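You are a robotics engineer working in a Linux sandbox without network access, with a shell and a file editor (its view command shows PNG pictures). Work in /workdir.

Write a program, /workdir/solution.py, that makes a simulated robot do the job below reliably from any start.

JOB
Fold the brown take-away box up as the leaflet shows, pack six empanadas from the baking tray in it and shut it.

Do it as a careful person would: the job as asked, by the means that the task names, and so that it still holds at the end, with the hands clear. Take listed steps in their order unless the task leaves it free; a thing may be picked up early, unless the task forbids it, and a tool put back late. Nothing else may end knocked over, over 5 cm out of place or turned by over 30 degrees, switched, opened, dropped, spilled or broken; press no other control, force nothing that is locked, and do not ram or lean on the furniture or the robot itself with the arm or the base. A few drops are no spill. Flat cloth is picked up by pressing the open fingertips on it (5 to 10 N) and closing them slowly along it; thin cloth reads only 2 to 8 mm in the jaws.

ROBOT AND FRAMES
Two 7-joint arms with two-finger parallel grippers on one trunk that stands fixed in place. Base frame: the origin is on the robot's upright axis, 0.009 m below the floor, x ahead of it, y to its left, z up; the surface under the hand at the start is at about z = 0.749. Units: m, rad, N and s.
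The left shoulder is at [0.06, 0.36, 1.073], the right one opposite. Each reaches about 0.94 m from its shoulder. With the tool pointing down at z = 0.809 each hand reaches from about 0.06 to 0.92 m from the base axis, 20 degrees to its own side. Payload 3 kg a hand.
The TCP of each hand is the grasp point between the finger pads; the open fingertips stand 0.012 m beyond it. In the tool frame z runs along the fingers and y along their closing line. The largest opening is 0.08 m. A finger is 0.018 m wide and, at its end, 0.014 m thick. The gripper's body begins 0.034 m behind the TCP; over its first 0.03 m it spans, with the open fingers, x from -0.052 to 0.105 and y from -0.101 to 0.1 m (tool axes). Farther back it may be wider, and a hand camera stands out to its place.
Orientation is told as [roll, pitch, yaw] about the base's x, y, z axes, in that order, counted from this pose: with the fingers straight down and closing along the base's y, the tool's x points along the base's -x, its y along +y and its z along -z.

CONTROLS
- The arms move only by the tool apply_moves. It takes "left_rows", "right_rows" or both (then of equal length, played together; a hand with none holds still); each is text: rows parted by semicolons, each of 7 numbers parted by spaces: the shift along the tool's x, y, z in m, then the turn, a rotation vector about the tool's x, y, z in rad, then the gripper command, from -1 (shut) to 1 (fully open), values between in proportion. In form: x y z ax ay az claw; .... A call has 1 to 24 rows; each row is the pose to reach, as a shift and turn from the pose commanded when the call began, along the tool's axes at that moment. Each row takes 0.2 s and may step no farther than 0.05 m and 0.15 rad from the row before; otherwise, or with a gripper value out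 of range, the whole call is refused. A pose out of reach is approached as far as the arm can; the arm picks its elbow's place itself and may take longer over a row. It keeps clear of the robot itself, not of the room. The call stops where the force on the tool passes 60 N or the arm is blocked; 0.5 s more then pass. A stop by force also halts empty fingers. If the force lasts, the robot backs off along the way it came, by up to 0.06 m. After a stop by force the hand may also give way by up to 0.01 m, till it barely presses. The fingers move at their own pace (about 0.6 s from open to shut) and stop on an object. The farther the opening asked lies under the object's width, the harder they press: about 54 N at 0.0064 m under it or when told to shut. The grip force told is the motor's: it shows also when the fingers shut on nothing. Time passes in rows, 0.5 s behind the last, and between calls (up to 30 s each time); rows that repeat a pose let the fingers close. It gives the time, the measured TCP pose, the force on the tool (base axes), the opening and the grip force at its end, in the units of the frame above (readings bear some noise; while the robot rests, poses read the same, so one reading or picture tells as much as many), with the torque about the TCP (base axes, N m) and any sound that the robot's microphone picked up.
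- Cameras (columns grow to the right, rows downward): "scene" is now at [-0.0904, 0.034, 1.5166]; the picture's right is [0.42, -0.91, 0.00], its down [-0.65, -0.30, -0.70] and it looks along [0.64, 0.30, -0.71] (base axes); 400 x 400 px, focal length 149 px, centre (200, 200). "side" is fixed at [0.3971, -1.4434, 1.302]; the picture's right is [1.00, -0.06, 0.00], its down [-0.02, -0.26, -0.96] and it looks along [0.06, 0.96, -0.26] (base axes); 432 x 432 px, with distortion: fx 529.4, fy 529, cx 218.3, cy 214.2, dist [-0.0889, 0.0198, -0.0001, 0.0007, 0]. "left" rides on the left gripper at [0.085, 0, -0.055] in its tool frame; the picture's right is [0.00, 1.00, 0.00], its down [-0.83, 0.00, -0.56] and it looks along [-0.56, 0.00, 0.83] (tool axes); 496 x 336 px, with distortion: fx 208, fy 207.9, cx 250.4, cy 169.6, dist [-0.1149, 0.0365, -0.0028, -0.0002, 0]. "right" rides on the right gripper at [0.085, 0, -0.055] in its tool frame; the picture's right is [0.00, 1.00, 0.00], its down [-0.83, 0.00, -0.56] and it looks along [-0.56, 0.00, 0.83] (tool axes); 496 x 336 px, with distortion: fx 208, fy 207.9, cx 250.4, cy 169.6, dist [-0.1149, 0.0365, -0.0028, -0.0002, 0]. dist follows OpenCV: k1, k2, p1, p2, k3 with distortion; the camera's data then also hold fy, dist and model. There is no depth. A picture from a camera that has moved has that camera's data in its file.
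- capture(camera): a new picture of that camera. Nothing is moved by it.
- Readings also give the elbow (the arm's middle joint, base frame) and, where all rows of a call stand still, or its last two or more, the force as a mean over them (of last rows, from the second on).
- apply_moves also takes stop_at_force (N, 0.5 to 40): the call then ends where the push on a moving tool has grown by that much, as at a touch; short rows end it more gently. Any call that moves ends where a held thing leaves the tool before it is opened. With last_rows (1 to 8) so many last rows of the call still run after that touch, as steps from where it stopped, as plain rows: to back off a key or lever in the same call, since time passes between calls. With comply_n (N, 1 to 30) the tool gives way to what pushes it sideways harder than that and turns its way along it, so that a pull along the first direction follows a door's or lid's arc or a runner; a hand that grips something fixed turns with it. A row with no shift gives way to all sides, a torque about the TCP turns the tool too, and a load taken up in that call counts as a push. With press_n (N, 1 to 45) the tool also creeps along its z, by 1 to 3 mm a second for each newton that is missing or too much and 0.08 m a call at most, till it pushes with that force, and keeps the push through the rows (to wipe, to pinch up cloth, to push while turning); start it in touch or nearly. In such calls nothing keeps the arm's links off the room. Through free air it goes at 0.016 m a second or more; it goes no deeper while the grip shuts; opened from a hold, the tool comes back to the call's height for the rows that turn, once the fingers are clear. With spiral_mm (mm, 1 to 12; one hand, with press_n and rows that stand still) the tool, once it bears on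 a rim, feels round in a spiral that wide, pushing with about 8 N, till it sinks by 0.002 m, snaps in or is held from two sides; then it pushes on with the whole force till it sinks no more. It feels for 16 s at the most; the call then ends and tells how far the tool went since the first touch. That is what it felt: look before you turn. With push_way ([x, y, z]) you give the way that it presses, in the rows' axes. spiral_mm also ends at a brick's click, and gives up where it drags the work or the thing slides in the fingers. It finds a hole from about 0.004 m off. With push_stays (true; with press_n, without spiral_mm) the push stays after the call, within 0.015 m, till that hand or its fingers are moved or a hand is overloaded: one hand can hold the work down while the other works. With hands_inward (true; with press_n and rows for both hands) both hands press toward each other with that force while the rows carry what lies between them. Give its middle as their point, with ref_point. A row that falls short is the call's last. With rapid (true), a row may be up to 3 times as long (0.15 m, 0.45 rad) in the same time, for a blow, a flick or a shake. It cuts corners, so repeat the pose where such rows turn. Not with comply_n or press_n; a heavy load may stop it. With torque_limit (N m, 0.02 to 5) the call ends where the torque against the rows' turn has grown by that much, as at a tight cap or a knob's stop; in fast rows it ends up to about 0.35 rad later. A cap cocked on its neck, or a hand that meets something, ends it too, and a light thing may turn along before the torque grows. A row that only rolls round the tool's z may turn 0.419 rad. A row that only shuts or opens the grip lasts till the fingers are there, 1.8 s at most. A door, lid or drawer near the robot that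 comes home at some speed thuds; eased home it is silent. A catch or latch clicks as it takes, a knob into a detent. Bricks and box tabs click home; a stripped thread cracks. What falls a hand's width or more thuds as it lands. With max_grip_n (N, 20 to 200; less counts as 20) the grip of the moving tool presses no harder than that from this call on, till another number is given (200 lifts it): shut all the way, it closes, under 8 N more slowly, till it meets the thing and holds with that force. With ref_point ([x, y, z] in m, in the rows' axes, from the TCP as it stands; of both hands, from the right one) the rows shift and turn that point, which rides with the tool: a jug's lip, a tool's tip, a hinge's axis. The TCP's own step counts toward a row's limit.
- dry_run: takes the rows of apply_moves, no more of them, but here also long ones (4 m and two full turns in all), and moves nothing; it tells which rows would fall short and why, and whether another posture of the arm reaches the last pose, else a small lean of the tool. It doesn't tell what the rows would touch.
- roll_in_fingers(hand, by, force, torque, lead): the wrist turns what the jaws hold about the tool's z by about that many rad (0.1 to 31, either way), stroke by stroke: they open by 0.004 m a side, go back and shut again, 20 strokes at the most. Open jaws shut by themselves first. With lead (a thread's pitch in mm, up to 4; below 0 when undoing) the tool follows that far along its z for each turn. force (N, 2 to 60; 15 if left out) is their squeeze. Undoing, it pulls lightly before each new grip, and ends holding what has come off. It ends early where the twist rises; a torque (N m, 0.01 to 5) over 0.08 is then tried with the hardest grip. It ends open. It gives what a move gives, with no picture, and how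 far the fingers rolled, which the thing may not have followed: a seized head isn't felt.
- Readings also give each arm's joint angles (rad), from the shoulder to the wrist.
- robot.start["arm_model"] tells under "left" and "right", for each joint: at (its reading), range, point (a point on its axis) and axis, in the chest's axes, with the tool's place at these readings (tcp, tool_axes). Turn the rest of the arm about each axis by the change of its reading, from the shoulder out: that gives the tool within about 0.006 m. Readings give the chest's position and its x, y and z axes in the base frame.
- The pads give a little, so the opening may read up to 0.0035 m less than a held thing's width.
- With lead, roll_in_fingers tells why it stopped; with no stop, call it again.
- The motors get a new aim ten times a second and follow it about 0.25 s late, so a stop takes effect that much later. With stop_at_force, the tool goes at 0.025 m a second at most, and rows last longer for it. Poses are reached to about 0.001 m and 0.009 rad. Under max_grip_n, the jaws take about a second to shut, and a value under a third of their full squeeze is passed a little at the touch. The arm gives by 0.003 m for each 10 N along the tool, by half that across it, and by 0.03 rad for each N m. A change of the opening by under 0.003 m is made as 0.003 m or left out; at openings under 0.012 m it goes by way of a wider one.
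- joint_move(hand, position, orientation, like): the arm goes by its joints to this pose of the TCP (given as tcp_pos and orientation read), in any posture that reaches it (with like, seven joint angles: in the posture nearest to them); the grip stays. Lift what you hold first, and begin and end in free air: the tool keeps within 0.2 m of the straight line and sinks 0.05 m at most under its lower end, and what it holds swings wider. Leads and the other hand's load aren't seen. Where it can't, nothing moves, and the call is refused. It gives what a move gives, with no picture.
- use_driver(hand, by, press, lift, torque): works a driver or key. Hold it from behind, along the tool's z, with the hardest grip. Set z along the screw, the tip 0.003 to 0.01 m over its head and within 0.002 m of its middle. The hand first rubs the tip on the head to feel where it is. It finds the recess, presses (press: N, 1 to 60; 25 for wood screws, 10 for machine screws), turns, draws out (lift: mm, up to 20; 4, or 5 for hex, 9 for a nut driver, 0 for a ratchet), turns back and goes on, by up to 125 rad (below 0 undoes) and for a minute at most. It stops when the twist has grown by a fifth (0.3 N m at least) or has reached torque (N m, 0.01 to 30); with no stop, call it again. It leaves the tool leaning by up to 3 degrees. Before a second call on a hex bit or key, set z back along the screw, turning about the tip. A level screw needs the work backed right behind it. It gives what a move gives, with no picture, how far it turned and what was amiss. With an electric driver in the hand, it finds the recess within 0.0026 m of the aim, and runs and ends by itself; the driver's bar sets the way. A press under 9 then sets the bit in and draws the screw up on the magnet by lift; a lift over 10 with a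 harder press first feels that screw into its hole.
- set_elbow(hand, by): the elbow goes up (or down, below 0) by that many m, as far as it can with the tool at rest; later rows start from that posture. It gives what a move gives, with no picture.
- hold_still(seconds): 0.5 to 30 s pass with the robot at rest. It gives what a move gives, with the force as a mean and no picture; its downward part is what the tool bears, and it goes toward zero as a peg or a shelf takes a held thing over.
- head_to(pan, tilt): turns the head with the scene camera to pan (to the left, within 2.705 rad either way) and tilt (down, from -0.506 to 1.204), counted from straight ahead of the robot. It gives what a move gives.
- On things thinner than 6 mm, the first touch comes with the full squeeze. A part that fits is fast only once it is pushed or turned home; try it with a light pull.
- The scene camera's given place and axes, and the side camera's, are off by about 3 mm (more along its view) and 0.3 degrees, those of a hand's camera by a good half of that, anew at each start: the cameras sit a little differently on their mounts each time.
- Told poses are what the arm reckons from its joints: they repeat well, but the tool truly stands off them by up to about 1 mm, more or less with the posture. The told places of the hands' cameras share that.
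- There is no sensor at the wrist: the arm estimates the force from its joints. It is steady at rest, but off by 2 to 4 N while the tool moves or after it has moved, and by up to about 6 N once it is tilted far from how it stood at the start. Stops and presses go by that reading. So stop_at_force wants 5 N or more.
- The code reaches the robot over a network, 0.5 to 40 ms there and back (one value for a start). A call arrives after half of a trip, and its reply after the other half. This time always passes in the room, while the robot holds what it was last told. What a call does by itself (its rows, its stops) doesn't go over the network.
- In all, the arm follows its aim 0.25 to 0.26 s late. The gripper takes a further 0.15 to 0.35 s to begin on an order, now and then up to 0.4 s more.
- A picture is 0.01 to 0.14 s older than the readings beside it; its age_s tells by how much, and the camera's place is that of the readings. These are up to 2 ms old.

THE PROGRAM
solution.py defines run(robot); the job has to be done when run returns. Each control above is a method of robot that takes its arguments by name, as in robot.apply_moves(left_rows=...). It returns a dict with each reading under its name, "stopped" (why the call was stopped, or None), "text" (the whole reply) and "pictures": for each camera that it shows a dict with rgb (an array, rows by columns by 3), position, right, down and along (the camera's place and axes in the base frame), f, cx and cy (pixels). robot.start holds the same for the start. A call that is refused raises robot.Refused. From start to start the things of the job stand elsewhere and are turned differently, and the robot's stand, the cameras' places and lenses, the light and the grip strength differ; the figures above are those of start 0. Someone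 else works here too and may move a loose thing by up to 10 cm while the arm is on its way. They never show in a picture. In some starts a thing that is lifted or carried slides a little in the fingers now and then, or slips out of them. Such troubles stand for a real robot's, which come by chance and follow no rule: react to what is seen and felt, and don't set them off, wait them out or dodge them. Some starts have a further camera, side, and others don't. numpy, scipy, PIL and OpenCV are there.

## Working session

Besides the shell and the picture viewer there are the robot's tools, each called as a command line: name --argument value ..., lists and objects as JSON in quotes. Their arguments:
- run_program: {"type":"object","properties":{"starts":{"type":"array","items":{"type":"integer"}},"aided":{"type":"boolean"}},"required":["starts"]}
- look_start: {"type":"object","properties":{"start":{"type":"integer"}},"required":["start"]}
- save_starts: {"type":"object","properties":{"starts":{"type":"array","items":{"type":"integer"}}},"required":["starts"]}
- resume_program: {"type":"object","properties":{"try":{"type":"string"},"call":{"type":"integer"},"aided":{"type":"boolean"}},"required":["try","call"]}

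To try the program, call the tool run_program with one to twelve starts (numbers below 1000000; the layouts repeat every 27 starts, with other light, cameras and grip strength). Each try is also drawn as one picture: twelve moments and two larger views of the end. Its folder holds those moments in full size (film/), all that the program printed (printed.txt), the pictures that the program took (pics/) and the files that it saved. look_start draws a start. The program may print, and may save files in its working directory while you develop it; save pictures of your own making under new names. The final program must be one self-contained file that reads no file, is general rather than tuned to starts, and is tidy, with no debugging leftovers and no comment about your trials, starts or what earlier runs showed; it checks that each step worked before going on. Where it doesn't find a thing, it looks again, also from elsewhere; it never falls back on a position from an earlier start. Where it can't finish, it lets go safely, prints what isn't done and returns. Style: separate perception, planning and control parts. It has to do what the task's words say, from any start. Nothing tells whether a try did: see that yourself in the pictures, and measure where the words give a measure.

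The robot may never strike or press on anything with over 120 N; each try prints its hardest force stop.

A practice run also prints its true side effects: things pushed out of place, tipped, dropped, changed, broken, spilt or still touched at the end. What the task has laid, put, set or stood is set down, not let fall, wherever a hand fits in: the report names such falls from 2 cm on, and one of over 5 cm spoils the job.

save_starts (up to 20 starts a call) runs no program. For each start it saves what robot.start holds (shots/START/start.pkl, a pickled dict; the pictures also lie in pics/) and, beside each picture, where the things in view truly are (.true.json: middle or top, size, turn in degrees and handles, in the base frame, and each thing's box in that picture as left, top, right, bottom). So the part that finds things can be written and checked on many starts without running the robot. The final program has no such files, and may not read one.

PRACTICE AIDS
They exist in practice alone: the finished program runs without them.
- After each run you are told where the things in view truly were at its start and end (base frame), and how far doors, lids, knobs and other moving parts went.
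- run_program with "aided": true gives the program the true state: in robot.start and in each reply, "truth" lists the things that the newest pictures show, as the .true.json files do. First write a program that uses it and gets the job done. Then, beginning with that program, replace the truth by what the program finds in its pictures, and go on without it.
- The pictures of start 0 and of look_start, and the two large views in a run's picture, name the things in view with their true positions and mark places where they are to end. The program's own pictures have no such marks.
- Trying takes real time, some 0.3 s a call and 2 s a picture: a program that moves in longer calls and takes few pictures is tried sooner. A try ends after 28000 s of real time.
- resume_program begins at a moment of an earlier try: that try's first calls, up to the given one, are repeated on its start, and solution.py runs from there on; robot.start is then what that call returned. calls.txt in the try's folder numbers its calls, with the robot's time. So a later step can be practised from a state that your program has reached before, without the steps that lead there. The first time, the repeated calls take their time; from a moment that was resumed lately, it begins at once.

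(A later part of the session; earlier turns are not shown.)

```bash
cd /workdir && wc -l src/*.py && cat src/s1_geometry.py
```

```text
    97 src/base.py
     8 src/cam.py
    90 src/dev.py
   160 src/e1.py
   154 src/s1_geometry.py
   441 src/s2_perception.py
   156 src/s3_planning.py
   193 src/s4_arms.py
   340 src/s5_fold.py
   163 src/s6_pack.py
   121 src/s7_lid.py
    72 src/s8_job.py
    11 src/x.py
    11 src/x2.py
    27 src/x3.py
    13 src/x4.py
  2057 total
"""Fold a take-away box, pack six empanadas in it and shut it, with two arms.

Parts: geometry (frames, the hand, the box), perception, planning, control
(arms and skills) and the job. Lengths are in metres, angles in degrees.
"""
import re
from collections import namedtuple
from itertools import product

import cv2
import numpy as np
from scipy import ndimage
from scipy.optimize import least_squares
from scipy.spatial.transform import Rotation

# ======================================================================
# Geometry
# ======================================================================

HANDS = ('left', 'right')
OTHER = {'left': 'right', 'right': 'left'}
DOWN = np.diag([-1.0, 1.0, -1.0])   # tool axes: fingers down, closing along y
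OPEN = 0.08                         # largest opening of the jaws
TIP = 0.012                         # fingertips beyond the TCP
FINGER = 0.014                      # a fingertip's thickness
HALF_FINGER = 0.009                 # half of a finger's width
BODY = 0.0466                       # the hand's body behind the fingertips
PAD = 0.018                         # height of a finger's pad
TABLE_GUESS = 0.749                 # the told height of the table, till it is measured

Pose = namedtuple('Pose', 'pos axes width', defaults=(None, None, None))


class Trouble(Exception):
    """A step could not be done."""


def vec(*values):
    return np.array(values, float)


def sin(degrees):
    return np.sin(np.radians(degrees))


def cos(degrees):
    return np.cos(np.radians(degrees))


def wrap(degrees):
    return (degrees + 180.0) % 360.0 - 180.0


def heading(direction):
    return np.degrees(np.arctan2(direction[1], direction[0]))


def turn(axis, degrees):
    return Rotation.from_rotvec(np.radians(degrees) * np.asarray(axis, float)).as_matrix()


def about_x(degrees):
    return turn((1, 0, 0), degrees)


def about_z(degrees):
    return turn((0, 0, 1), degrees)


# The box's frame: origin on the table under the middle of its floor, +y toward
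# the front wall, -y toward the lid. Panels are given as they lie in the blank.
CARD = 0.0024
SIDE_X, FRONT_Y, EAR_Y, WING_X = 0.106, 0.1056, 0.103, 0.1025
WALL, LID, WING, FLAP = 0.0524, 0.203, 0.0435, 0.0445
TOP_Y, INNER_Y, INNER_WALL = 0.1584, 0.164, 0.0551
LID_Y = -FRONT_Y - WALL
FLAP_Y = LID_Y - LID

Panel = namedtuple('Panel', 'parent hinge outward outline')


def blank_panels():
    """The panels of the blank by name, each after the one that it hangs on."""
    def mirrored(*half):
        return list(half) + [(-x, y) for x, y in reversed(half)]

    panels = {
        'floor': Panel(None, None, None, mirrored((SIDE_X, -FRONT_Y), (SIDE_X, FRONT_Y))),
        'front': Panel('floor', (0, FRONT_Y), (0, 1), mirrored((0.107, FRONT_Y), (0.107, TOP_Y))),
        'top': Panel('front', (0, TOP_Y), (0, 1), mirrored((0.104, TOP_Y), (0.104, INNER_Y))),
        'inner': Panel('top', (0, INNER_Y), (0, 1), mirrored(
            (0.103, INNER_Y), (0.100, 0.2135), (0.076, 0.2135), (0.074, 0.2168),
            (0.044, 0.2168), (0.042, 0.2135))),
        'back': Panel('floor', (0, -FRONT_Y), (0, -1), mirrored((0.107, -FRONT_Y), (0.107, LID_Y))),
        'lid': Panel('back', (0, LID_Y), (0, -1), mirrored((WING_X, LID_Y), (WING_X, FLAP_Y))),
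        'flap': Panel('lid', (0, FLAP_Y), (0, -1), mirrored((0.097, FLAP_Y), (0.085, FLAP_Y - FLAP))),
    }
    for sx in (-1, 1):
        rim = SIDE_X + WALL
        panels['side', sx] = Panel('floor', (sx * SIDE_X, 0), (sx, 0), [
            (sx * x, y) for x, y in ((SIDE_X, -EAR_Y), (rim, -EAR_Y), (rim, EAR_Y), (SIDE_X, EAR_Y))])
        panels['wing', sx] = Panel('lid', (sx * WING_X, -0.275), (sx, 0), [
            (sx * x, y) for x, y in ((WING_X, -0.165), (0.114, -0.169), (0.131, -0.187),
                                     (0.146, -0.213), (0.146, -0.338), (WING_X, -0.355))])
        for sy in (-1, 1):
            panels['ear', sx, sy] = Panel(('side', sx), (0, sy * EAR_Y), (0, sy), [
                (sx * x, sy * y) for x, y in ((0.109, EAR_Y), (0.1565, EAR_Y), (0.1565, 0.143),
                                              (0.146, 0.1615), (0.109, 0.1615))])
    return panels


PANELS = blank_panels()


def along_outline(outline, spacing):
    """Points all round a polygon, its corners among them."""
    corners = np.array(outline, float)
    points = []
    for a, b in zip(corners, np.roll(corners, -1, 0)):
        count = int(np.ceil(np.linalg.norm(b - a) / spacing))
        points.extend(a + (b - a) * k / count for k in range(count))
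    return np.array(points)


class Box:
    """Where the box is, how large it is and how far each crease is folded."""

    def __init__(self, state):
        self.state = {'scale': 1.0, **dict.fromkeys(PANELS, 0.0), **state}
        self.origin = vec(self['x'], self['y'], self['z'])
        self.axes = about_z(self['yaw'])

    def __getitem__(self, name):
        return self.state[name]

    def changed(self, values):
        return Box({**self.state, **values})

    def to_base(self, points):
        return self.origin + self['scale'] * np.asarray(points, float) @ self.axes.T

    def from_base(self, points):
        return (np.asarray(points, float) - self.origin) @ self.axes / self['scale']

    def folds(self):
        """For each panel the turn and shift that take it from the blank to its place."""
        folds = {'floor': (np.eye(3), np.zeros(3))}
        for name, panel in PANELS.items():
            if panel.parent:
                axes, shift = folds[panel.parent]
                hinge = vec(*panel.hinge, CARD / 2)
                own = axes @ turn((panel.outward[1], -panel.outward[0], 0), self[name])
                folds[name] = (own, shift + axes @ hinge - own @ hinge)
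        return folds
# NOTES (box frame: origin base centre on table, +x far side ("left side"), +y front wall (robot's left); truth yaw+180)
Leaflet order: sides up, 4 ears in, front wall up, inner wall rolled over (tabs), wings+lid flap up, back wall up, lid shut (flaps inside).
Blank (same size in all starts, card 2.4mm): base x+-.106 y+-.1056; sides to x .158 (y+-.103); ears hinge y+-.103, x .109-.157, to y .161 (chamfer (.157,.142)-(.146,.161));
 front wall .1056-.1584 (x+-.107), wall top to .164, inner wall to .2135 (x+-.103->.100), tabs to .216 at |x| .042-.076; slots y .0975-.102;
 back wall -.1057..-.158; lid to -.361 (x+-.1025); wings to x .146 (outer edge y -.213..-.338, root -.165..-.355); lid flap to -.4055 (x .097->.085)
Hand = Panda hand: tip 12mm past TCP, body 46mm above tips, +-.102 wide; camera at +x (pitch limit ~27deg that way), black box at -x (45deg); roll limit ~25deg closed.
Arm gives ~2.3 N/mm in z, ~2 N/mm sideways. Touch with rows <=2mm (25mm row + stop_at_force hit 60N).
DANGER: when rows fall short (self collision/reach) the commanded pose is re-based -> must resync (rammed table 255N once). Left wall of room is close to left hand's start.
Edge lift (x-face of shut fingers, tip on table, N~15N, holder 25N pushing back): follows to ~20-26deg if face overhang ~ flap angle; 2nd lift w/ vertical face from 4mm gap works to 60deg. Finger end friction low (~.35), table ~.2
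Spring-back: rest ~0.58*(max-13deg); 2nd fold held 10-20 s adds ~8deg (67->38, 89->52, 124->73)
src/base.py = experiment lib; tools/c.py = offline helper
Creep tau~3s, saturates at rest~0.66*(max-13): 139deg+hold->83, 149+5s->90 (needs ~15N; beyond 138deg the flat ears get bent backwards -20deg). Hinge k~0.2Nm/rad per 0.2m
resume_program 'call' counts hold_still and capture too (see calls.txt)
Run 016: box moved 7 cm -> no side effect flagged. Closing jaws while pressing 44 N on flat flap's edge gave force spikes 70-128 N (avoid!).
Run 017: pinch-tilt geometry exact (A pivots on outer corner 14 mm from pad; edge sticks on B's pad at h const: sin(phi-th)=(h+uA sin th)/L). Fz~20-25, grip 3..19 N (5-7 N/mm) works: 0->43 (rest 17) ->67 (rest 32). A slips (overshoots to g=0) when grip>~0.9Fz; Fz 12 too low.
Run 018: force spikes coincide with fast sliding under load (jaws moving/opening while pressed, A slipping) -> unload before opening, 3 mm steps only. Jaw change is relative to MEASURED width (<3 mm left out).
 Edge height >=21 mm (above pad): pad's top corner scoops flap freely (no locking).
Run 019/020: src/e1.py Stroke.stick (0->50/55, rest 26-28) + Stroke.fold (->136, rest 79; th=clip(.6*(phi-25),th0,25)) work. First lift needs B really ON the table at squeeze (hover 0.5 mm fails).
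Run 022: e1.py ear() works (152->88); B must pass side's end wider (side may be 73deg; got 30 N). Pre-crease of inner wall goes all into H3 (141->82), H2 stays 1.
```

```bash
cd /workdir && cat src/s3_planning.py src/s4_arms.py
```

```text
# ======================================================================
# Planning
# ======================================================================

REACH = 0.775       # of the wrist from its shoulder, with a little to spare
WRIST = 0.207       # the wrist behind the TCP
HOLD_Y = 0.185      # where a hand holds the blank down, on the lid or the front wall
LOOKOUTS = {'left': vec(-0.24, 0.17, 0.31), 'right': vec(-0.24, -0.23, 0.31)}   # from the box, as the robot faces it

# What a step needs round the box, as points of the box's frame: table under the fingers,
# room for the hand's body, and places to reach with the front (1) or back (-1) hand or either (0).
Needs = namedtuple('Needs', 'table body reach')


def step_needs():
    needs = {
        'top': Needs([(0, 0.245)], [(0.03, 0.29), (-0.03, 0.29)], [(0, 0.05, 1)]),
        'front': Needs([(0, -HOLD_Y)], [(0.03, 0.29), (-0.03, 0.29)], [(0, 0.05, 1), (0, -HOLD_Y, -1)]),
        'flap': Needs([(0, -0.43)], [(0, -0.47)], [(0, -0.25, -1), (0, -0.37, -1)]),
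        'pack': Needs([], [], [(0.048, -0.05, 1), (-0.048, -0.05, 1)]),
        'lid': Needs([(0, -0.36)], [(0.19, 0), (-0.19, 0), (0.11, -0.5), (-0.11, -0.5)],
                     [(0, 0.08, -1), (0, -0.52, -1), (0, 0.2, 1)]),
    }
    for sx in (-1, 1):
        needs['side', sx] = Needs([(sx * 0.18, 0)], [(sx * 0.212, 0.03), (sx * 0.212, -0.03)], [(sx * 0.125, 0, 0)])
        needs['wing', sx] = Needs([(sx * 0.168, -0.275)], [(sx * 0.2, -0.245), (sx * 0.2, -0.305)],
                                  [(sx * 0.112, -0.275, -1)])
    for sy in (-1, 1):
        needs['ears', sy] = Needs([(0, -sy * HOLD_Y)], [(0.185, sy * 0.15), (-0.185, sy * 0.15)], [
            (0, -sy * HOLD_Y, -sy), *((sx * x, sy * y, sy) for sx in (-1, 1) for x, y in ((0.095, 0.15), (0.105, 0.075)))])
    return needs


NEEDS = step_needs()


class Planner:
    """Chooses the hand for each step and the place on the table where the box is worked on."""

    def __init__(self, start, box):
        chest, axes = np.array(start['chest position']), np.array(start['chest axes'])
        self.shoulders = {hand: chest + np.array(start['arm_model'][hand]['point'][0]) @ axes for hand in HANDS}
        front = 'left' if box.axes[1, 1] > 0 else 'right'
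        self.hand_at = {1: front, -1: OTHER[front]}
        self.room = None

    def stretch(self, hand, points):
        return np.linalg.norm(np.asarray(points)[..., :2] - self.shoulders[hand][:2], axis=-1)

    def nearer_hand(self, point):
        return min(HANDS, key=lambda hand: self.stretch(hand, point))

    def wrist_yaw(self, hand, point, yaw):
        """A yaw, counted in whole turns so that it lies nearest to the middle of the wrist's range."""
        middle = heading(point - self.shoulders[hand]) + (45 if hand == 'right' else -45)
        return middle + wrap(yaw - middle), abs(wrap(yaw - middle))

    def survey_pose(self, hand, box):
        """A pose from which a hand's camera overlooks its end of the box and the table's edge."""
        axes = about_z(heading(box.origin))
        spot = box.origin + axes @ LOOKOUTS[hand]
        out = (spot - self.shoulders[hand]) * (1, 1, 0)
        return Pose(spot + out * max(0.0, 0.33 / np.linalg.norm(out) - 1), axes @ DOWN, OPEN)

    def lookout_pose(self, hand, box):
        """The same for the box alone, with the arm less drawn in."""
        axes = about_z(heading(box.origin))
        spot = box.origin + axes @ LOOKOUTS[hand]
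        while self.stretch(hand, spot) < 0.4:
            spot += 0.01 * axes[:, 0]
        return Pose(spot, axes @ DOWN, OPEN)

    def rest_pose(self, hand, box):
        """A pose out of the other arm's way and clear of the wall."""
        outward = 1 if hand == 'left' else -1
        for angle in range(25, -61, -5):
            spot = self.shoulders[hand] + about_z(outward * angle) @ vec(0.44, 0, 0)
            if self.room.from_wall(spot) > 0.19:
                break
        return Pose(vec(*spot[:2], box['z'] + 0.27), about_z(outward * (angle - 40)) @ DOWN, OPEN)

    def shortfall(self, step, places, spare):
        """By how much the needs of a step are missed with the box at each of places (x, y, yaw)."""
        def at(x, y):
            c, s = cos(places[:, 2]), sin(places[:, 2])
            return places[:, :2] + np.stack([c * x - s * y, s * x + c * y], 1)

        room, needs = self.room, NEEDS[step]
        margins = []
        for point in needs.table:
            margins += [room.on_table(at(*point)), room.from_tray(at(*point)), room.from_tall(at(*point))]
        margins += [room.from_tall(at(*point)) for point in needs.body]
        for x, y, end in needs.reach:
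            hands = [self.hand_at[end]] if end else HANDS
            margins.append(REACH - np.min([self.stretch(hand, at(x, y)) for hand in hands], 0))
        return np.maximum(spare - np.array(margins), 0).sum(0)

    def crowding(self, box, places):
        """How far the box, as it is folded now, would run into things or off the table at each place."""
        outline = cv2.convexHull(box.from_base(np.vstack([p for p, _ in rims(box).values()]))[:, :2].astype(np.float32))
        worst = np.zeros(len(places))
        c, s = cos(places[:, 2]), sin(places[:, 2])
        for x, y in along_outline(cv2.approxPolyDP(outline, 0.003, True)[:, 0], 0.04):
            point = places[:, :2] + np.stack([c * x - s * y, s * x + c * y], 1)
            worst = np.max([worst, 0.008 - self.room.from_tray(point), 0.008 - self.room.from_tall(point),
                            -0.09 - self.room.on_table(point)], 0)
        return np.maximum(worst, 0.11 - self.room.on_table(places))

    def work_place(self, box, steps):
        """Where to slide the box for the first of the steps that are left, or None if it can stay."""
        now = vec(box['x'], box['y'], box['yaw'])
        if self.shortfall(steps[0], now[None], 0.004)[0] == 0:
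            return None
        best = now
        for shift, angle in ((0.02, 4.0), (0.004, 1.0)):
            counts = np.mgrid[-9:10, -9:10, -10:11].reshape(3, -1).T
            places = best + counts * (shift, shift, angle)
            cost = (20 * self.crowding(box, places) + 10 * self.shortfall(steps[0], places, 0.012)
                    + sum(self.shortfall(step, places, 0.016) for step in steps)
                    + 0.1 * np.linalg.norm((places - now) * (1, 1, 0.004), axis=1))
            best = places[np.argmin(cost)]
        if np.linalg.norm((best - now) * (1, 1, 0.004)) < 0.008:
            return None
        return box.changed(dict(zip(('x', 'y', 'yaw'), best)))


PORTION = 6
BACK_ROW, MIDDLE_ROW, FRONT_ROW = -0.048, -0.005, 0.042     # where empanadas are set down, y of the box's frame
PLAY = 0.0073       # by which the jaws stand wider than an empanada that they are lowered round


def finger_room(pastries, middle, yaw, width):
    """How far the fingertips at this opening stay from the empanadas."""
    spots = [(x, side * (width / 2 + y), 0) for side in (-1, 1)
             for x in (-HALF_FINGER, 0, HALF_FINGER) for y in (0, FINGER)]
    return min((from_pastry(pastry, middle + spots @ about_z(yaw).T).min() for pastry in pastries), default=1.0)


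def way_in(pastry, seen):
    """The least shift along an empanada at which the fingers go down clear of its neighbours."""
    others = [other for other in seen if other is not pastry]
    shifts = [about_z(pastry.yaw) @ vec(side * shift, 0, 0) for shift in np.arange(0, 0.055, 0.01) for side in (-1, 1)]
    return max(shifts, key=lambda shift: min(0.002, finger_room(
        others, pastry.middle + shift, pastry.yaw, pastry.width + PLAY)))


def next_slot(packed, length):
    """Where the next empanada goes, given those in the box: two columns of three, the middle one last."""
    for sx in (1, -1):
        rows = [pastry.middle[1] for pastry in packed if pastry.middle[0] * sx > 0]
        if len(rows) < PORTION / 2:
            break
    y = max((BACK_ROW, FRONT_ROW, MIDDLE_ROW), key=lambda slot: min((abs(slot - row) for row in rows), default=0))
    return vec(sx * min(length / 2 + 0.003, 0.097 - length / 2), y, 0)


# ======================================================================
# Control: the arms
# ======================================================================

HOVER = 0.15    # height of the TCP over the table at which a hand travels and looks


class Arms:
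    """Moves the hands through poses of the base frame and keeps the last readings."""

    def __init__(self, robot):
        self.robot = robot
        self.readings = robot.start
        self.clicks = 0
        self.aim = {hand: self.pose(hand) for hand in HANDS}
        self.idle_force = {hand: np.zeros(3) for hand in HANDS}

    def pose(self, hand):
        axes = Rotation.from_euler('xyz', self.readings[hand + '_orientation']).as_matrix() @ DOWN
        return Pose(np.array(self.readings[hand + '_tcp_pos']), axes, self.readings[hand + '_width'])

    def force(self, hand):
        return np.array(self.readings[hand + '_wrist_force']) - self.idle_force[hand]

    def grip(self, hand):
        return self.readings[hand + '_grip_force']

    def aim_here(self, hand):
        self.aim[hand] = self.pose(hand)._replace(width=self.aim[hand].width)

    def settle(self, hand):
        """In free air: counts further moves from the measured pose, and forces from the present one."""
        self.aim_here(hand)
        self.idle_force[hand] += self.force(hand)

    def raise_elbow(self, hand):
        """Untwists the upper arm, which else swings the elbow out when the hand is drawn back."""
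        for _ in range(3):
            if abs(self.readings[hand + '_joint angles'][2]) > 0.3:
                self.take(self.robot.set_elbow(hand=hand, by=0.15))

    def wait(self, seconds):
        self.take(self.robot.hold_still(seconds=seconds))

    def take(self, reply):
        self.readings = reply
        self.clicks += sum(line.count('click') for line in reply['text'].splitlines() if 'heard' in line)

    def rows_through(self, hand, poses, step, swing):
        rows, last = [], self.aim[hand]
        for pose in poses:
            pose = Pose(*(old if new is None else new for old, new in zip(last, pose)))
            shift, twist = pose.pos - last.pos, Rotation.from_matrix(last.axes.T @ pose.axes).as_rotvec()
            count = max(1, int(max(np.linalg.norm(shift) / step, np.linalg.norm(twist) / swing) + 0.99))
            rows += [Pose(last.pos + shift * k / count,
                          last.axes @ Rotation.from_rotvec(twist * k / count).as_matrix(), pose.width)
                     for k in range(1, count + 1)]
            last = pose
        return rows

    def move(self, hand, poses, step=0.045, swing=0.14, **options):
        """Goes through the poses; it gives False where stop_at_force ended the move early."""
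        return self.move_together({hand: poses}, step, swing, **options)

    def rows_text(self, hand, rows):
        aim = self.aim[hand]
        return ';'.join(' '.join('%.5f' % value for value in (
            *(row.pos - aim.pos) @ aim.axes, *Rotation.from_matrix(aim.axes.T @ row.axes).as_rotvec(),
            np.clip(2 * row.width / OPEN - 1, -1, 1))) for row in rows)

    def move_together(self, paths, step=0.045, swing=0.14, **options):
        while any(paths.values()):
            paths = {hand: self.rows_through(hand, poses, step, swing) for hand, poses in paths.items()}
            count = min(24, max(map(len, paths.values())))
            batches = {hand: (rows + (rows[-1:] or [self.aim[hand]]) * count)[:count] for hand, rows in paths.items()}
            texts = {hand + '_rows': self.rows_text(hand, rows) for hand, rows in batches.items()}
            self.take(self.robot.apply_moves(**texts, **options))
            stopped = self.readings['stopped'] or ''
            if 'out of reach' in self.readings['text']:
                stopped = 'a hand fell short of its aim'
            for hand, rows in batches.items():
                self.aim[hand] = rows[-1]
                if stopped:
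                    self.aim_here(hand)
            if 'as much as was asked' in stopped:
                return False
            if 'left the tool' in stopped:
                row = re.search(r'row (\d+)', stopped)
                count = max(0, int(row.group(1)) - 1) if row else 0
            elif stopped:
                raise Trouble(stopped)
            paths = {hand: rows[count:] for hand, rows in paths.items()}
        return True


class Bench:
    """The robot at the table: what it knows of the box, and moves in the box's frame."""

    def __init__(self, robot):
        self.robot = robot
        self.arms = Arms(robot)
        self.eyes = Eyes(robot, self.arms)
        self.box = self.planner = None
        self.resting = set()
        self.steps_left = []

    def survey(self):
        """Finds the blank, the table's height and edges, the tray and what else stands about."""
        for _ in range(3):
            first = [self.eyes.view(camera) for camera in (*HANDS, 'scene')]
            self.box = find_blank(first, TABLE_GUESS)
            self.planner = Planner(self.robot.start, self.box)
            for hand in ('right', 'left'):
                self.travel(hand, self.planner.survey_pose(hand, self.box))
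            views = [self.eyes.view(hand) for hand in HANDS]
            self.box, agreement = fit_box(find_blank(views, TABLE_GUESS), views,
                                          {**POSE_SPREADS, 'z': 0.02, 'scale': 0.02})
            if abs(self.box['scale'] - 1) < 0.015:    # too little to be told from a change of height
                self.box, agreement = fit_box(self.box.changed({'scale': 1.0}), views, {**POSE_SPREADS, 'z': 0.02})
            if agreement > AGREED:
                self.planner.room = Room(views + [view for view in first[:2] if likeness(self.box, [view]) >= 0],
                                         self.box)
                return
        raise Trouble('the flat box is not found')

    def look(self, hands, unsure=None, earlier=()):
        """Finds the box afresh from where the hands are, or else from over the table's edge."""
        box, agreement = track_box(self.box, [*earlier, *map(self.eyes.view, hands)], unsure or {})
        if agreement >= AGREED:
            self.box = box
            return
        here = self.arms.aim[hands[0]]
        self.look_around(hands[:1], unsure)
        self.travel(hands[0], here)

    def look_around(self, hands=HANDS, unsure=None):
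        """Takes hands back to where they overlook the table and finds the box from there."""
        for hand in hands:
            self.travel(hand, self.planner.lookout_pose(hand, self.box))
        box, agreement = track_box(self.box, [self.eyes.view(hand) for hand in HANDS], unsure or {})
        if agreement < AGREED - 0.15:
            raise Trouble('the box is lost from sight')
        self.box = box

    def in_base(self, pose):
        return Pose(None if pose.pos is None else self.box.to_base(pose.pos),
                    None if pose.axes is None else self.box.axes @ pose.axes, pose.width)

    def in_box(self, pose):
        return Pose(self.box.from_base(pose.pos), self.box.axes.T @ pose.axes, pose.width)

    def go(self, hand, *poses, **options):
        return self.arms.move(hand, [self.in_base(pose) for pose in poses], **options)

    def go_together(self, paths, **options):
        self.arms.move_together({hand: list(map(self.in_base, poses)) for hand, poses in paths.items()}, **options)

    def upright(self, hand, point, yaw):
        """Axes in the box's frame with the fingers down at this yaw, or half a turn on if that is easier."""
        place = self.box.to_base(point)
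        return about_z(min(yaw, yaw + 180, key=lambda option: self.planner.wrist_yaw(
            hand, place, option + self.box['yaw'])[1])) @ DOWN

    def travel(self, hand, goal, **options):
        """Rises, then crosses to a pose of the base frame in free air, turning the wrist the way it can."""
        self.resting.discard(hand)
        here = self.arms.aim[hand]
        top = vec(*here.pos[:2], max(here.pos[2], min(goal.pos[2], self.box['z'] + HOVER)))
        yaws = [self.planner.wrist_yaw(hand, pose.pos, heading(pose.axes[:, 1]) - 90)[0] for pose in (here, goal)]
        poses = [Pose(top), goal]
        if abs(yaws[1] - yaws[0]) > 120:
            poses.insert(1, Pose((top + goal.pos) / 2, about_z(np.mean(yaws)) @ DOWN))
        self.arms.move(hand, poses, **options)
        self.arms.raise_elbow(hand)
        self.arms.settle(hand)

    def hover(self, hand, point, axes, width=OPEN, height=HOVER):
        self.travel(hand, self.in_base(Pose(vec(*point[:2], height), axes, width)))

    def rest(self, hand):
        if hand not in self.resting:
            self.travel(hand, self.planner.rest_pose(hand, self.box))
            self.resting.add(hand)

    def let_go(self, hand, width=OPEN):
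        """Takes the load off a hand, opens it and lifts it clear."""
        here = self.arms.pose(hand)
        eased = here.pos + (0, 0, 0.003)
        top = vec(*here.pos[:2], max(eased[2], self.box['z'] + HOVER))
        self.arms.move(hand, [Pose(eased, here.axes)] * 3 + [Pose(width=width)] * 5 + [Pose(top)], 0.02)
        self.arms.settle(hand)
```

```bash
cd /workdir && cat src/s7_lid.py src/s8_job.py src/dev.py src/x.py
```

```text
# ======================================================================
# Control: the lid
# ======================================================================

LOOSE_LID = {'back': (0, 92), 'lid': (0, 96)}
# How far the lid has swung from lying open (0) to shut (180) when ...
WINGS_ABOVE, WINGS_IN = 123, 148    # its wings are still above the sides, and well between them
FLAP_ABOVE, FLAP_IN = 163, 170      # its flap is still above the front wall, and well behind it
WING_FREE, WING_PUSHED = 0.143, 0.1     # x of a fingertip beside a wing, and pushing it in
WING_SPOT = 0.15                        # where the wings are pushed, from the lid's crease


def on_lid(swung, x, along, inward):
    """A point so far along the lid from its crease and so far off its inner face."""
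    back = min(swung, 90)
    crease = vec(x, -FRONT_Y - WALL * cos(back), CARD / 2 + WALL * sin(back))
    return crease + about_x(-swung) @ vec(0, -along, inward)


def behind_lid(swung, gap=0.0, far_tip=OPEN / 2, roll=0.0):
    """The pose with the fingers first under the lid's end, then on its outside; rolled, the far one is at a wing."""
    depth = np.interp(swung, (10, 40, 90, 110, WINGS_IN, FLAP_ABOVE), (0.014, 0.022, 0.03, LID - WING_SPOT, LID - WING_SPOT, 0.04))
    pitch = np.interp(swung, (8, 22, 70, 135, 180), (33, 50, 45, 45, 3))
    axes = about_x(pitch) @ turn((0, 1, 0), roll) @ about_z(90) @ DOWN
    if pitch + swung < 90:
        return Pose(on_lid(swung, 0, LID + CARD / 2 + gap, -CARD / 2) - axes @ vec(-HALF_FINGER, 0, TIP - depth), axes, OPEN)
    corner = vec(HALF_FINGER * np.clip((pitch + swung - 180) / 5, -1, 1), OPEN / 2, TIP)
    return Pose(on_lid(swung, far_tip - OPEN * cos(roll), LID - depth, -CARD / 2 - gap) - axes @ corner, axes, OPEN)


def beside_wing(swung, x):
    """The pose with a fingertip at the near wing, x from the box's middle, and the hand leaning away from it."""
    axes = turn((0, 1, 0), -40) @ DOWN
    return Pose(on_lid(swung, -x, WING_SPOT, 0.03) - axes @ vec(-HALF_FINGER, (OPEN + FINGER) / 2, TIP), axes, OPEN)


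def before_box(y, z, lean):
    """The pose with the edge of the fingertips at y, z and the hand leaning away from the front wall."""
    axes = about_x(-lean) @ about_z(-90) @ DOWN
    return Pose(vec(0, y, z) - axes @ vec(-HALF_FINGER, 0, TIP), axes, OPEN)


class Lid:
    """One hand swings the lid over; the other steadies the box and helps to tuck the wings and the flap in."""

    def __init__(self, bench):
        self.bench, self.arms = bench, bench.arms
        self.hand, self.helper = bench.planner.hand_at[-1], bench.planner.hand_at[1]

    def look(self):
        self.bench.hover(self.hand, (-0.03, -0.27), DOWN, height=0.27)
        self.bench.look([self.hand], LOOSE_LID)

    def lift_by_flap(self):
        """Creases the back wall by swinging the lid up, so that its end stays off the table."""
        bench, hand = self.bench, self.hand

        def at(swung, width, inward=0.032):
            return Pose(on_lid(swung, 0, LID + 0.003, inward), about_x(6 - 0.9 * swung) @ DOWN, width)

        bench.travel(hand, bench.in_base(at(0, 0.05, 0.13)))
        bench.go(hand, at(0, 0.05), step=0.02)
        pinch(bench, hand)
        bench.go(hand, *[at(swung, 0) for swung in range(5, 66, 5)], step=0.01)
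        self.arms.wait(6); peek()
        bench.go(hand, *[at(swung, 0) for swung in range(55, 14, -10)], step=0.015)
        bench.go(hand, at(15, 0.05))
        bench.go(hand, at(15, 0.05, 0.1), step=0.02)

    def swing_up(self):
        bench, hand, helper = self.bench, self.hand, self.helper
        bench.travel(helper, bench.in_base(before_box(FRONT_Y + 0.03, 0.12, 25)))
        bench.go(helper, before_box(FRONT_Y + 0.02, 0.04, 25), before_box(FRONT_Y + 0.002, 0.04, 25), step=0.015)
        under = behind_lid(8, 0.015)
        bench.hover(hand, (0, -0.42), about_z(90) @ DOWN, height=0.2)
        bench.go(hand, under._replace(pos=under.pos + (0, -0.02, 0.06)), under, step=0.02)
        bench.go(hand, *[behind_lid(swung) for swung in (*range(10, WINGS_ABOVE, 5), WINGS_ABOVE + 4)], step=0.01)
        self.arms.wait(6); peek()

    def tuck_wings(self):
        bench, hand, helper = self.bench, self.hand, self.helper

        def both(swings, x):
            bench.go_together({hand: [behind_lid(swung, 0, x, 24) for swung in swings],
                               helper: [beside_wing(swung, x) for swung in swings]}, step=0.004)

        bench.go(hand, behind_lid(WINGS_ABOVE, 0, WING_FREE), *[behind_lid(WINGS_ABOVE, 0, WING_FREE, roll)
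                                                                for roll in (8, 16, 24)], step=0.01); peek()
        bench.go(helper, before_box(FRONT_Y + 0.05, 0.06, 25), before_box(FRONT_Y + 0.07, 0.14, 25))
        bench.travel(helper, bench.in_base(beside_wing(WINGS_ABOVE, 0.16)._replace(pos=vec(-0.18, 0.15, 0.18))))
        bench.go(helper, beside_wing(WINGS_ABOVE, 0.16), beside_wing(WINGS_ABOVE, WING_FREE), step=0.02); peek()
        both([WINGS_ABOVE], WING_PUSHED); peek()
        both(range(WINGS_ABOVE, WINGS_IN + 1), WING_PUSHED); peek()
        both([WINGS_IN], 0.115); peek()
        bench.go(helper, beside_wing(WINGS_IN, 0.16), Pose(vec(-0.18, 0.2, 0.18)))
        bench.go(hand, *[behind_lid(WINGS_IN + 2, 0, 0.115, roll) for roll in (16, 8, 0)],
                 behind_lid(WINGS_IN + 5), behind_lid(FLAP_ABOVE), step=0.006); peek()

    def tuck_flap(self):
        bench, hand, helper = self.bench, self.hand, self.helper
        bench.travel(helper, bench.in_base(before_box(0.19, 0.12, 45)))
        bench.go(helper, before_box(0.125, 0.083, 45))
        bench.go(helper, before_box(0.092, 0.083, 45), step=0.003); peek()
        bench.go_together({hand: [behind_lid(FLAP_IN)], helper: [before_box(0.093, 0.075, 45)]}, step=0.002); peek()
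        bench.go(helper, before_box(0.12, 0.085, 45), before_box(0.19, 0.12, 45), step=0.02)
        bench.go(hand, behind_lid(181), step=0.002, stop_at_force=15); peek()
        self.arms.wait(8)
        bench.go(hand, behind_lid(181, 0.05), step=0.005); peek()
        self.arms.wait(20); peek()

    def shut(self):
        self.bench.rest(self.helper)
        self.look()
        self.lift_by_flap()
        self.bench.box = self.bench.box.changed({'back': 12.0})
        self.look()
        self.swing_up()
        self.tuck_wings()
        self.tuck_flap()


# ======================================================================
# The job
# ======================================================================

Step = namedtuple('Step', 'key words action')
ATTEMPTS = 3


def job_steps(bench):
    """The leaflet's steps in their order, with the packing before the lid is shut."""
    def crease(name, words, length, enough, farthest):
        return Step(name, words, lambda: Crease(bench, name, length).fold(enough, farthest))

    place = vec(bench.box['x'], bench.box['y'], bench.box['yaw'])[None]
    sides = sorted((-1, 1), key=lambda sx: bench.planner.shortfall(('side', sx), place, 0.004)[0])
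    return [
        *(crease(('side', sx), 'fold a side up', WALL, 72, 138) for sx in sides),
        Step(('ears', 1), 'fold the front ears in', lambda: fold_ears(bench, 1)),
        Step(('ears', -1), 'fold the back ears in', lambda: fold_ears(bench, -1)),
        crease('top', 'crease the inner wall', INNER_WALL, 55, 120),
        Step('front', 'lock the front wall', lambda: close_front_wall(bench)),
        *(crease(('wing', sx), 'fold a wing of the lid up', WING, 48, 102) for sx in sides),
        crease('flap', 'fold the flap of the lid up', FLAP, 74, 140),
        Step('pack', 'pack the empanadas', lambda: Packer(bench).pack()),
        Step('lid', 'shut the lid', lambda: Lid(bench).shut()),
    ]


def free_hands(bench):
    """Lets go of everything and lifts both hands clear, as far as that can be done."""
    for hand in HANDS:
        try:
            bench.let_go(hand)
        except (Trouble, bench.robot.Refused) as trouble:
            print('The %s hand could not be lifted clear: %s' % (hand, trouble))


def do_step(bench, step):
    """Does a step; after a mishap it lets go, looks at the box again and tries anew."""
    for attempt in range(ATTEMPTS):
        try:
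            if attempt:
                free_hands(bench)
                for hand in HANDS:
                    bench.rest(hand)
                bench.look_around()
            make_room(bench)
            step.action()
            return
        except Trouble as trouble:
            if attempt == ATTEMPTS - 1:
                raise
            print('Trying again to %s: %s' % (step.words, trouble))


def run(robot):
    bench = Bench(robot)
    steps = [Step(None, 'find, fold, pack and shut the box', None)]
    try:
        bench.survey()
        steps = job_steps(bench)
        while steps:
            bench.steps_left = [step.key for step in steps]
            do_step(bench, steps[0])
            steps.pop(0)
        print('The box is folded, packed with six empanadas and shut.')
    except (Trouble, robot.Refused) as trouble:
        if bench.box is not None:
            free_hands(bench)
        print('Stopped: %s. Not done: %s.' % (trouble, '; '.join(step.words for step in steps)))

# ---------------------------------------------------------------- development only
import pickle, time, sys, traceback
np.set_printoptions(precision=4,suppress=True,linewidth=200)
TN={'right side':('side',-1),'left side':('side',1),'back wall':'back','front wall':'front','wall top':'top','inner wall':'inner','lid':'lid','lid flap':'flap','right lid wing':('wing',-1),'left lid wing':('wing',1),
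'right back ear':('ear',-1,-1),'left back ear':('ear',1,-1),'right front ear':('ear',-1,1),'left front ear':('ear',1,1)}
def SN(n): return n[:3] if isinstance(n,str) else n[0][0].upper()+''.join('-+'[x>0] for x in n[1:])
LOG=open('log.txt','w'); FULL=open('full.txt','w'); NC=[0]; G={'truth':[],'ang':{},'T0':time.time(),'hard':''}
def P(*a):
    for f in (LOG,FULL): print('#%d'%NC[0],*a,file=f,flush=True)
def tstr(all=False):
    b=G.get('bench'); o=[]
    for t in G['truth']:
        if t['name']=='brown take-away box' and b and b.box:
            v='d%s y%.0f%s'%(np.round(b.box.from_base(t['centre'])*1e3-[0,0,1]).astype(int),wrap(t['yaw']+180-b.box['yaw']),' t%d'%t['tilt'] if t['tilt'] else '')
            if all or G.get('v')!=v: o.append(v)
            G['v']=v
        n=TN.get(t['name'][20:])
        if n:
            if abs(G['ang'].get(n,0)-t['now'])>0.6: o.append('%s=%.0f'%(SN(n),t['now'])); G['ang'][n]=t['now']
    return ' '.join(o)
class Count:
    def __init__(s,r): s.r=r; s.start=r.start; s.Refused=r.Refused
    def __getattr__(s,k):
        def f(**kw):
            NC[0]+=1; r=getattr(s.r,k)(**kw); G['truth']=r.get('truth',[]); b=G.get('bench')
            if k=='capture': G['pic']=r['pictures'][kw['camera']]
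            if k in('apply_moves','hold_still') and b and b.box:
                h=G['h']='left' if 'left_rows' in kw else 'right' if 'right_rows' in kw else G.get('h','left')
                fr=[x for x in traceback.extract_stack() if x.name not in('f','move','move_together','go_together','go','wait','<lambda>','wrapped','travel','hover')][-1]
                A=b.box.axes.T@Rotation.from_euler('xyz',r[h+'_orientation']).as_matrix()@DOWN
                print('#%d %s:%d %s%s t%.1f F%s w%.1f/%.1f g%.0f'%(NC[0],fr.name[:9],fr.lineno,h[0],np.round(b.box.from_base(r[h+'_tcp_pos'])*1e3).astype(int),np.degrees(np.arcsin(A[2,1])),np.round((r[h+'_wrist_force']-b.arms.idle_force[h])@b.box.axes).astype(int),r[h+'_width']*1e3,(float(kw.get(h+'_rows','-1').split()[-1])+1)*40,r[h+'_grip_force']),tstr(),file=FULL,flush=True)
                L=r['text'].split('\n'); hard=' '.join(l for l in L if 'hardest' in l)
                ex=[l[:150] for l in L if any(w in l for w in('heard','out of reach','leant')) or 'stopped' in l and 'as was asked' not in l]+[hard]*(hard!=G['hard']); G['hard']=hard
                if ex: P('!',fr.name,fr.lineno,*[e.replace('(the readings are from after the stop)','').replace('the commanded pose is now the measured one','').replace('the force on the tool','F') for e in ex])
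            return r
        return f
def after(cls,name,fn):
    old=getattr(cls,name) if cls else globals()[name]
    def wrapped(*a,**k):
        try: r=old(*a,**k)
        except Trouble as e: P('TROUBLE in',name,str(e)[:60]); raise
        fn(r,*a,**k); return r
    setattr(cls,name,wrapped) if cls else globals().__setitem__(name,wrapped)
def _view(v,s,cam):
    b=G['bench']; v.n=NC[0]
    pickle.dump(dict(pic={**G['pic'],'rgb':cv2.imencode('.png',G['pic']['rgb'])[1]},cam=cam,position=v.position,white=np.median(s.whites[cam][:4]) if cam in HANDS else None,poses={h:tuple(s.arms.pose(h)) for h in HANDS},truth=G['truth'],box=b.box and b.box.state),open('view%04d.pkl'%NC[0],'wb')); tstr()
after(Eyes,'view',_view)
def _track(r,box,views,unsure): G['ag']=G.get('ag','')+' %.2f'%r[1]
after(None,'track_box',_track)
def _look(r,s,hands=(),unsure=None,earlier=()):
    t=tstr(True); o=[]
    for n in PANELS:
        a=G['ang'].get(n,0); e=s.box[n]-a
        if n in (unsure or {}) or G['truth'] and abs(e)>10 and abs(e-G.get(('e',n),0))>8: o.append('%s %.0f(%.0f)'%(SN(n),s.box[n],a)); G['e',n]=e
    P('look%s'%G.pop('ag',''),t,*o)
after(Bench,'look',_look)
after(Bench,'look_around',lambda r,s,*a:P('around',G.pop('ag',''),tstr(True)))
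_print=print
def print(*a,**k): _print(*a,**k) if k else P('SAY',*[str(x)[:140] for x in a])
after(Bench,'survey',lambda r,s:P('survey',s.box.origin,'yaw%.0f scale %.4f'%(s.box['yaw'],s.box['scale']),tstr(True),{h:len(m) for h,m in s.eyes.mounts.items()}))
after(None,'slide_box',lambda r,b,goal:P('slid to',goal.origin[:2],'%.0f'%goal['yaw'],'miss',np.round((b.box.origin-goal.origin)[:2]*1e3),'%.1f'%(b.box['yaw']-goal['yaw'])))
def mark(b,tag):
    P('==',tag,'t%.0f real%.0f'%(b.arms.readings['time'],time.time()-G['T0']))
    pickle.dump(dict(box=b.box.state,room={**b.planner.room.__dict__,'grid':(b.planner.room.grid.points.mean((0,1)),)},hand_at=b.planner.hand_at,whites=b.eyes.whites,mounts=b.eyes.mounts,aim={h:tuple(p) for h,p in b.arms.aim.items()},idle=b.arms.idle_force,resting=b.resting,shoulders=b.planner.shoulders,tag=tag),open('state%04d.pkl'%NC[0],'wb'))
def begin(robot):
    b=G['bench']=Bench(Count(robot))
    if STATE:
        import zlib,base64
        NC[0],s=pickle.loads(zlib.decompress(base64.b85decode(STATE))); b.box=Box(s['box']); b.planner=Planner.__new__(Planner); b.planner.hand_at=s['hand_at']; b.planner.shoulders=s['shoulders']
        r=b.planner.room=Room.__new__(Room); r.__dict__.update(s['room']); r.grid=Grid(r.grid[0],0.9,0.005)
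        for k in ('tray_distance','tall_distance'): setattr(r,k,signed_distance(getattr(r,k),0.005))
        b.eyes.whites,b.eyes.mounts,b.arms.aim,b.arms.idle_force,b.resting=s['whites'],s['mounts'],{h:Pose(*p) for h,p in s['aim'].items()},s['idle'],s['resting']; G['tag']=s['tag']
    else: b.survey()
    return b
def emp():
    b=G['bench']; return ' '.join('(%d,%d,%d y%d%s)'%(*np.round(b.box.from_base(t['centre'])*1e3),wrap(t['yaw']-b.box['yaw']),' t%d'%t['tilt'] if t['tilt']>2 else '') for t in G['truth'] if t['name']=='empanada' and b.box.from_base(t['centre'])[1]<0.2)
def held():
    b=G['bench']; p=b.arms.pose('left'); E=[t for t in G['truth'] if t['name']=='empanada']
    if not E: return 'none'
    t=min(E,key=lambda t:np.linalg.norm(t['centre']-p.pos)); return '%s t%d'%(np.round((t['centre']-p.pos)@p.axes*1e3).astype(int),t['tilt'])
after(Packer,'seen_inside',lambda r,s:P('in',' '.join('(%d,%d y%d)'%(*np.round(p.middle[:2]*1e3),wrap(2*p.yaw)/2) for p in r),'T:',emp()))
after(Packer,'pick',lambda r,s,p:P('pick',r,'r%.2f W%.1f w%.1f g%.1f z%.1f'%(s.planner.stretch(s.hand,p.middle),s.width*1e3,s.arms.pose(s.hand).width*1e3,s.arms.grip(s.hand),(s.arms.pose(s.hand).pos[2]-TIP-s.bench.box['z'])*1e3)))
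after(Packer,'place',lambda r,s,p:r or P('place FAILED'))
def peek():
    b=G['bench']; T={}
    for c in ('scene','left'):
        b.robot.capture(camera=c); T.update({t['name']:t for t in G['truth']})
    G['truth']=list(T.values())
    P('peek',traceback.extract_stack()[-2].name[:9],tstr(),'FR',np.round(b.arms.force('right')@b.box.axes).astype(int),'FL',np.round(b.arms.force('left')@b.box.axes).astype(int))
def run(robot):
    b=begin(robot); steps=job_steps(b)
    if STATE: steps=steps[[s.key for s in steps].index(G['tag']):]
    try:
        while steps:
            b.steps_left=[s.key for s in steps]; mark(b,steps[0].key)
            if steps[0].key==UNTIL: break
            do_step(b,steps.pop(0))
    except Trouble as e: P('END',e); free_hands(b)
    P('== end t%.0f real%.0f'%(b.arms.readings['time'],time.time()-G['T0']))
UNTIL=None
```

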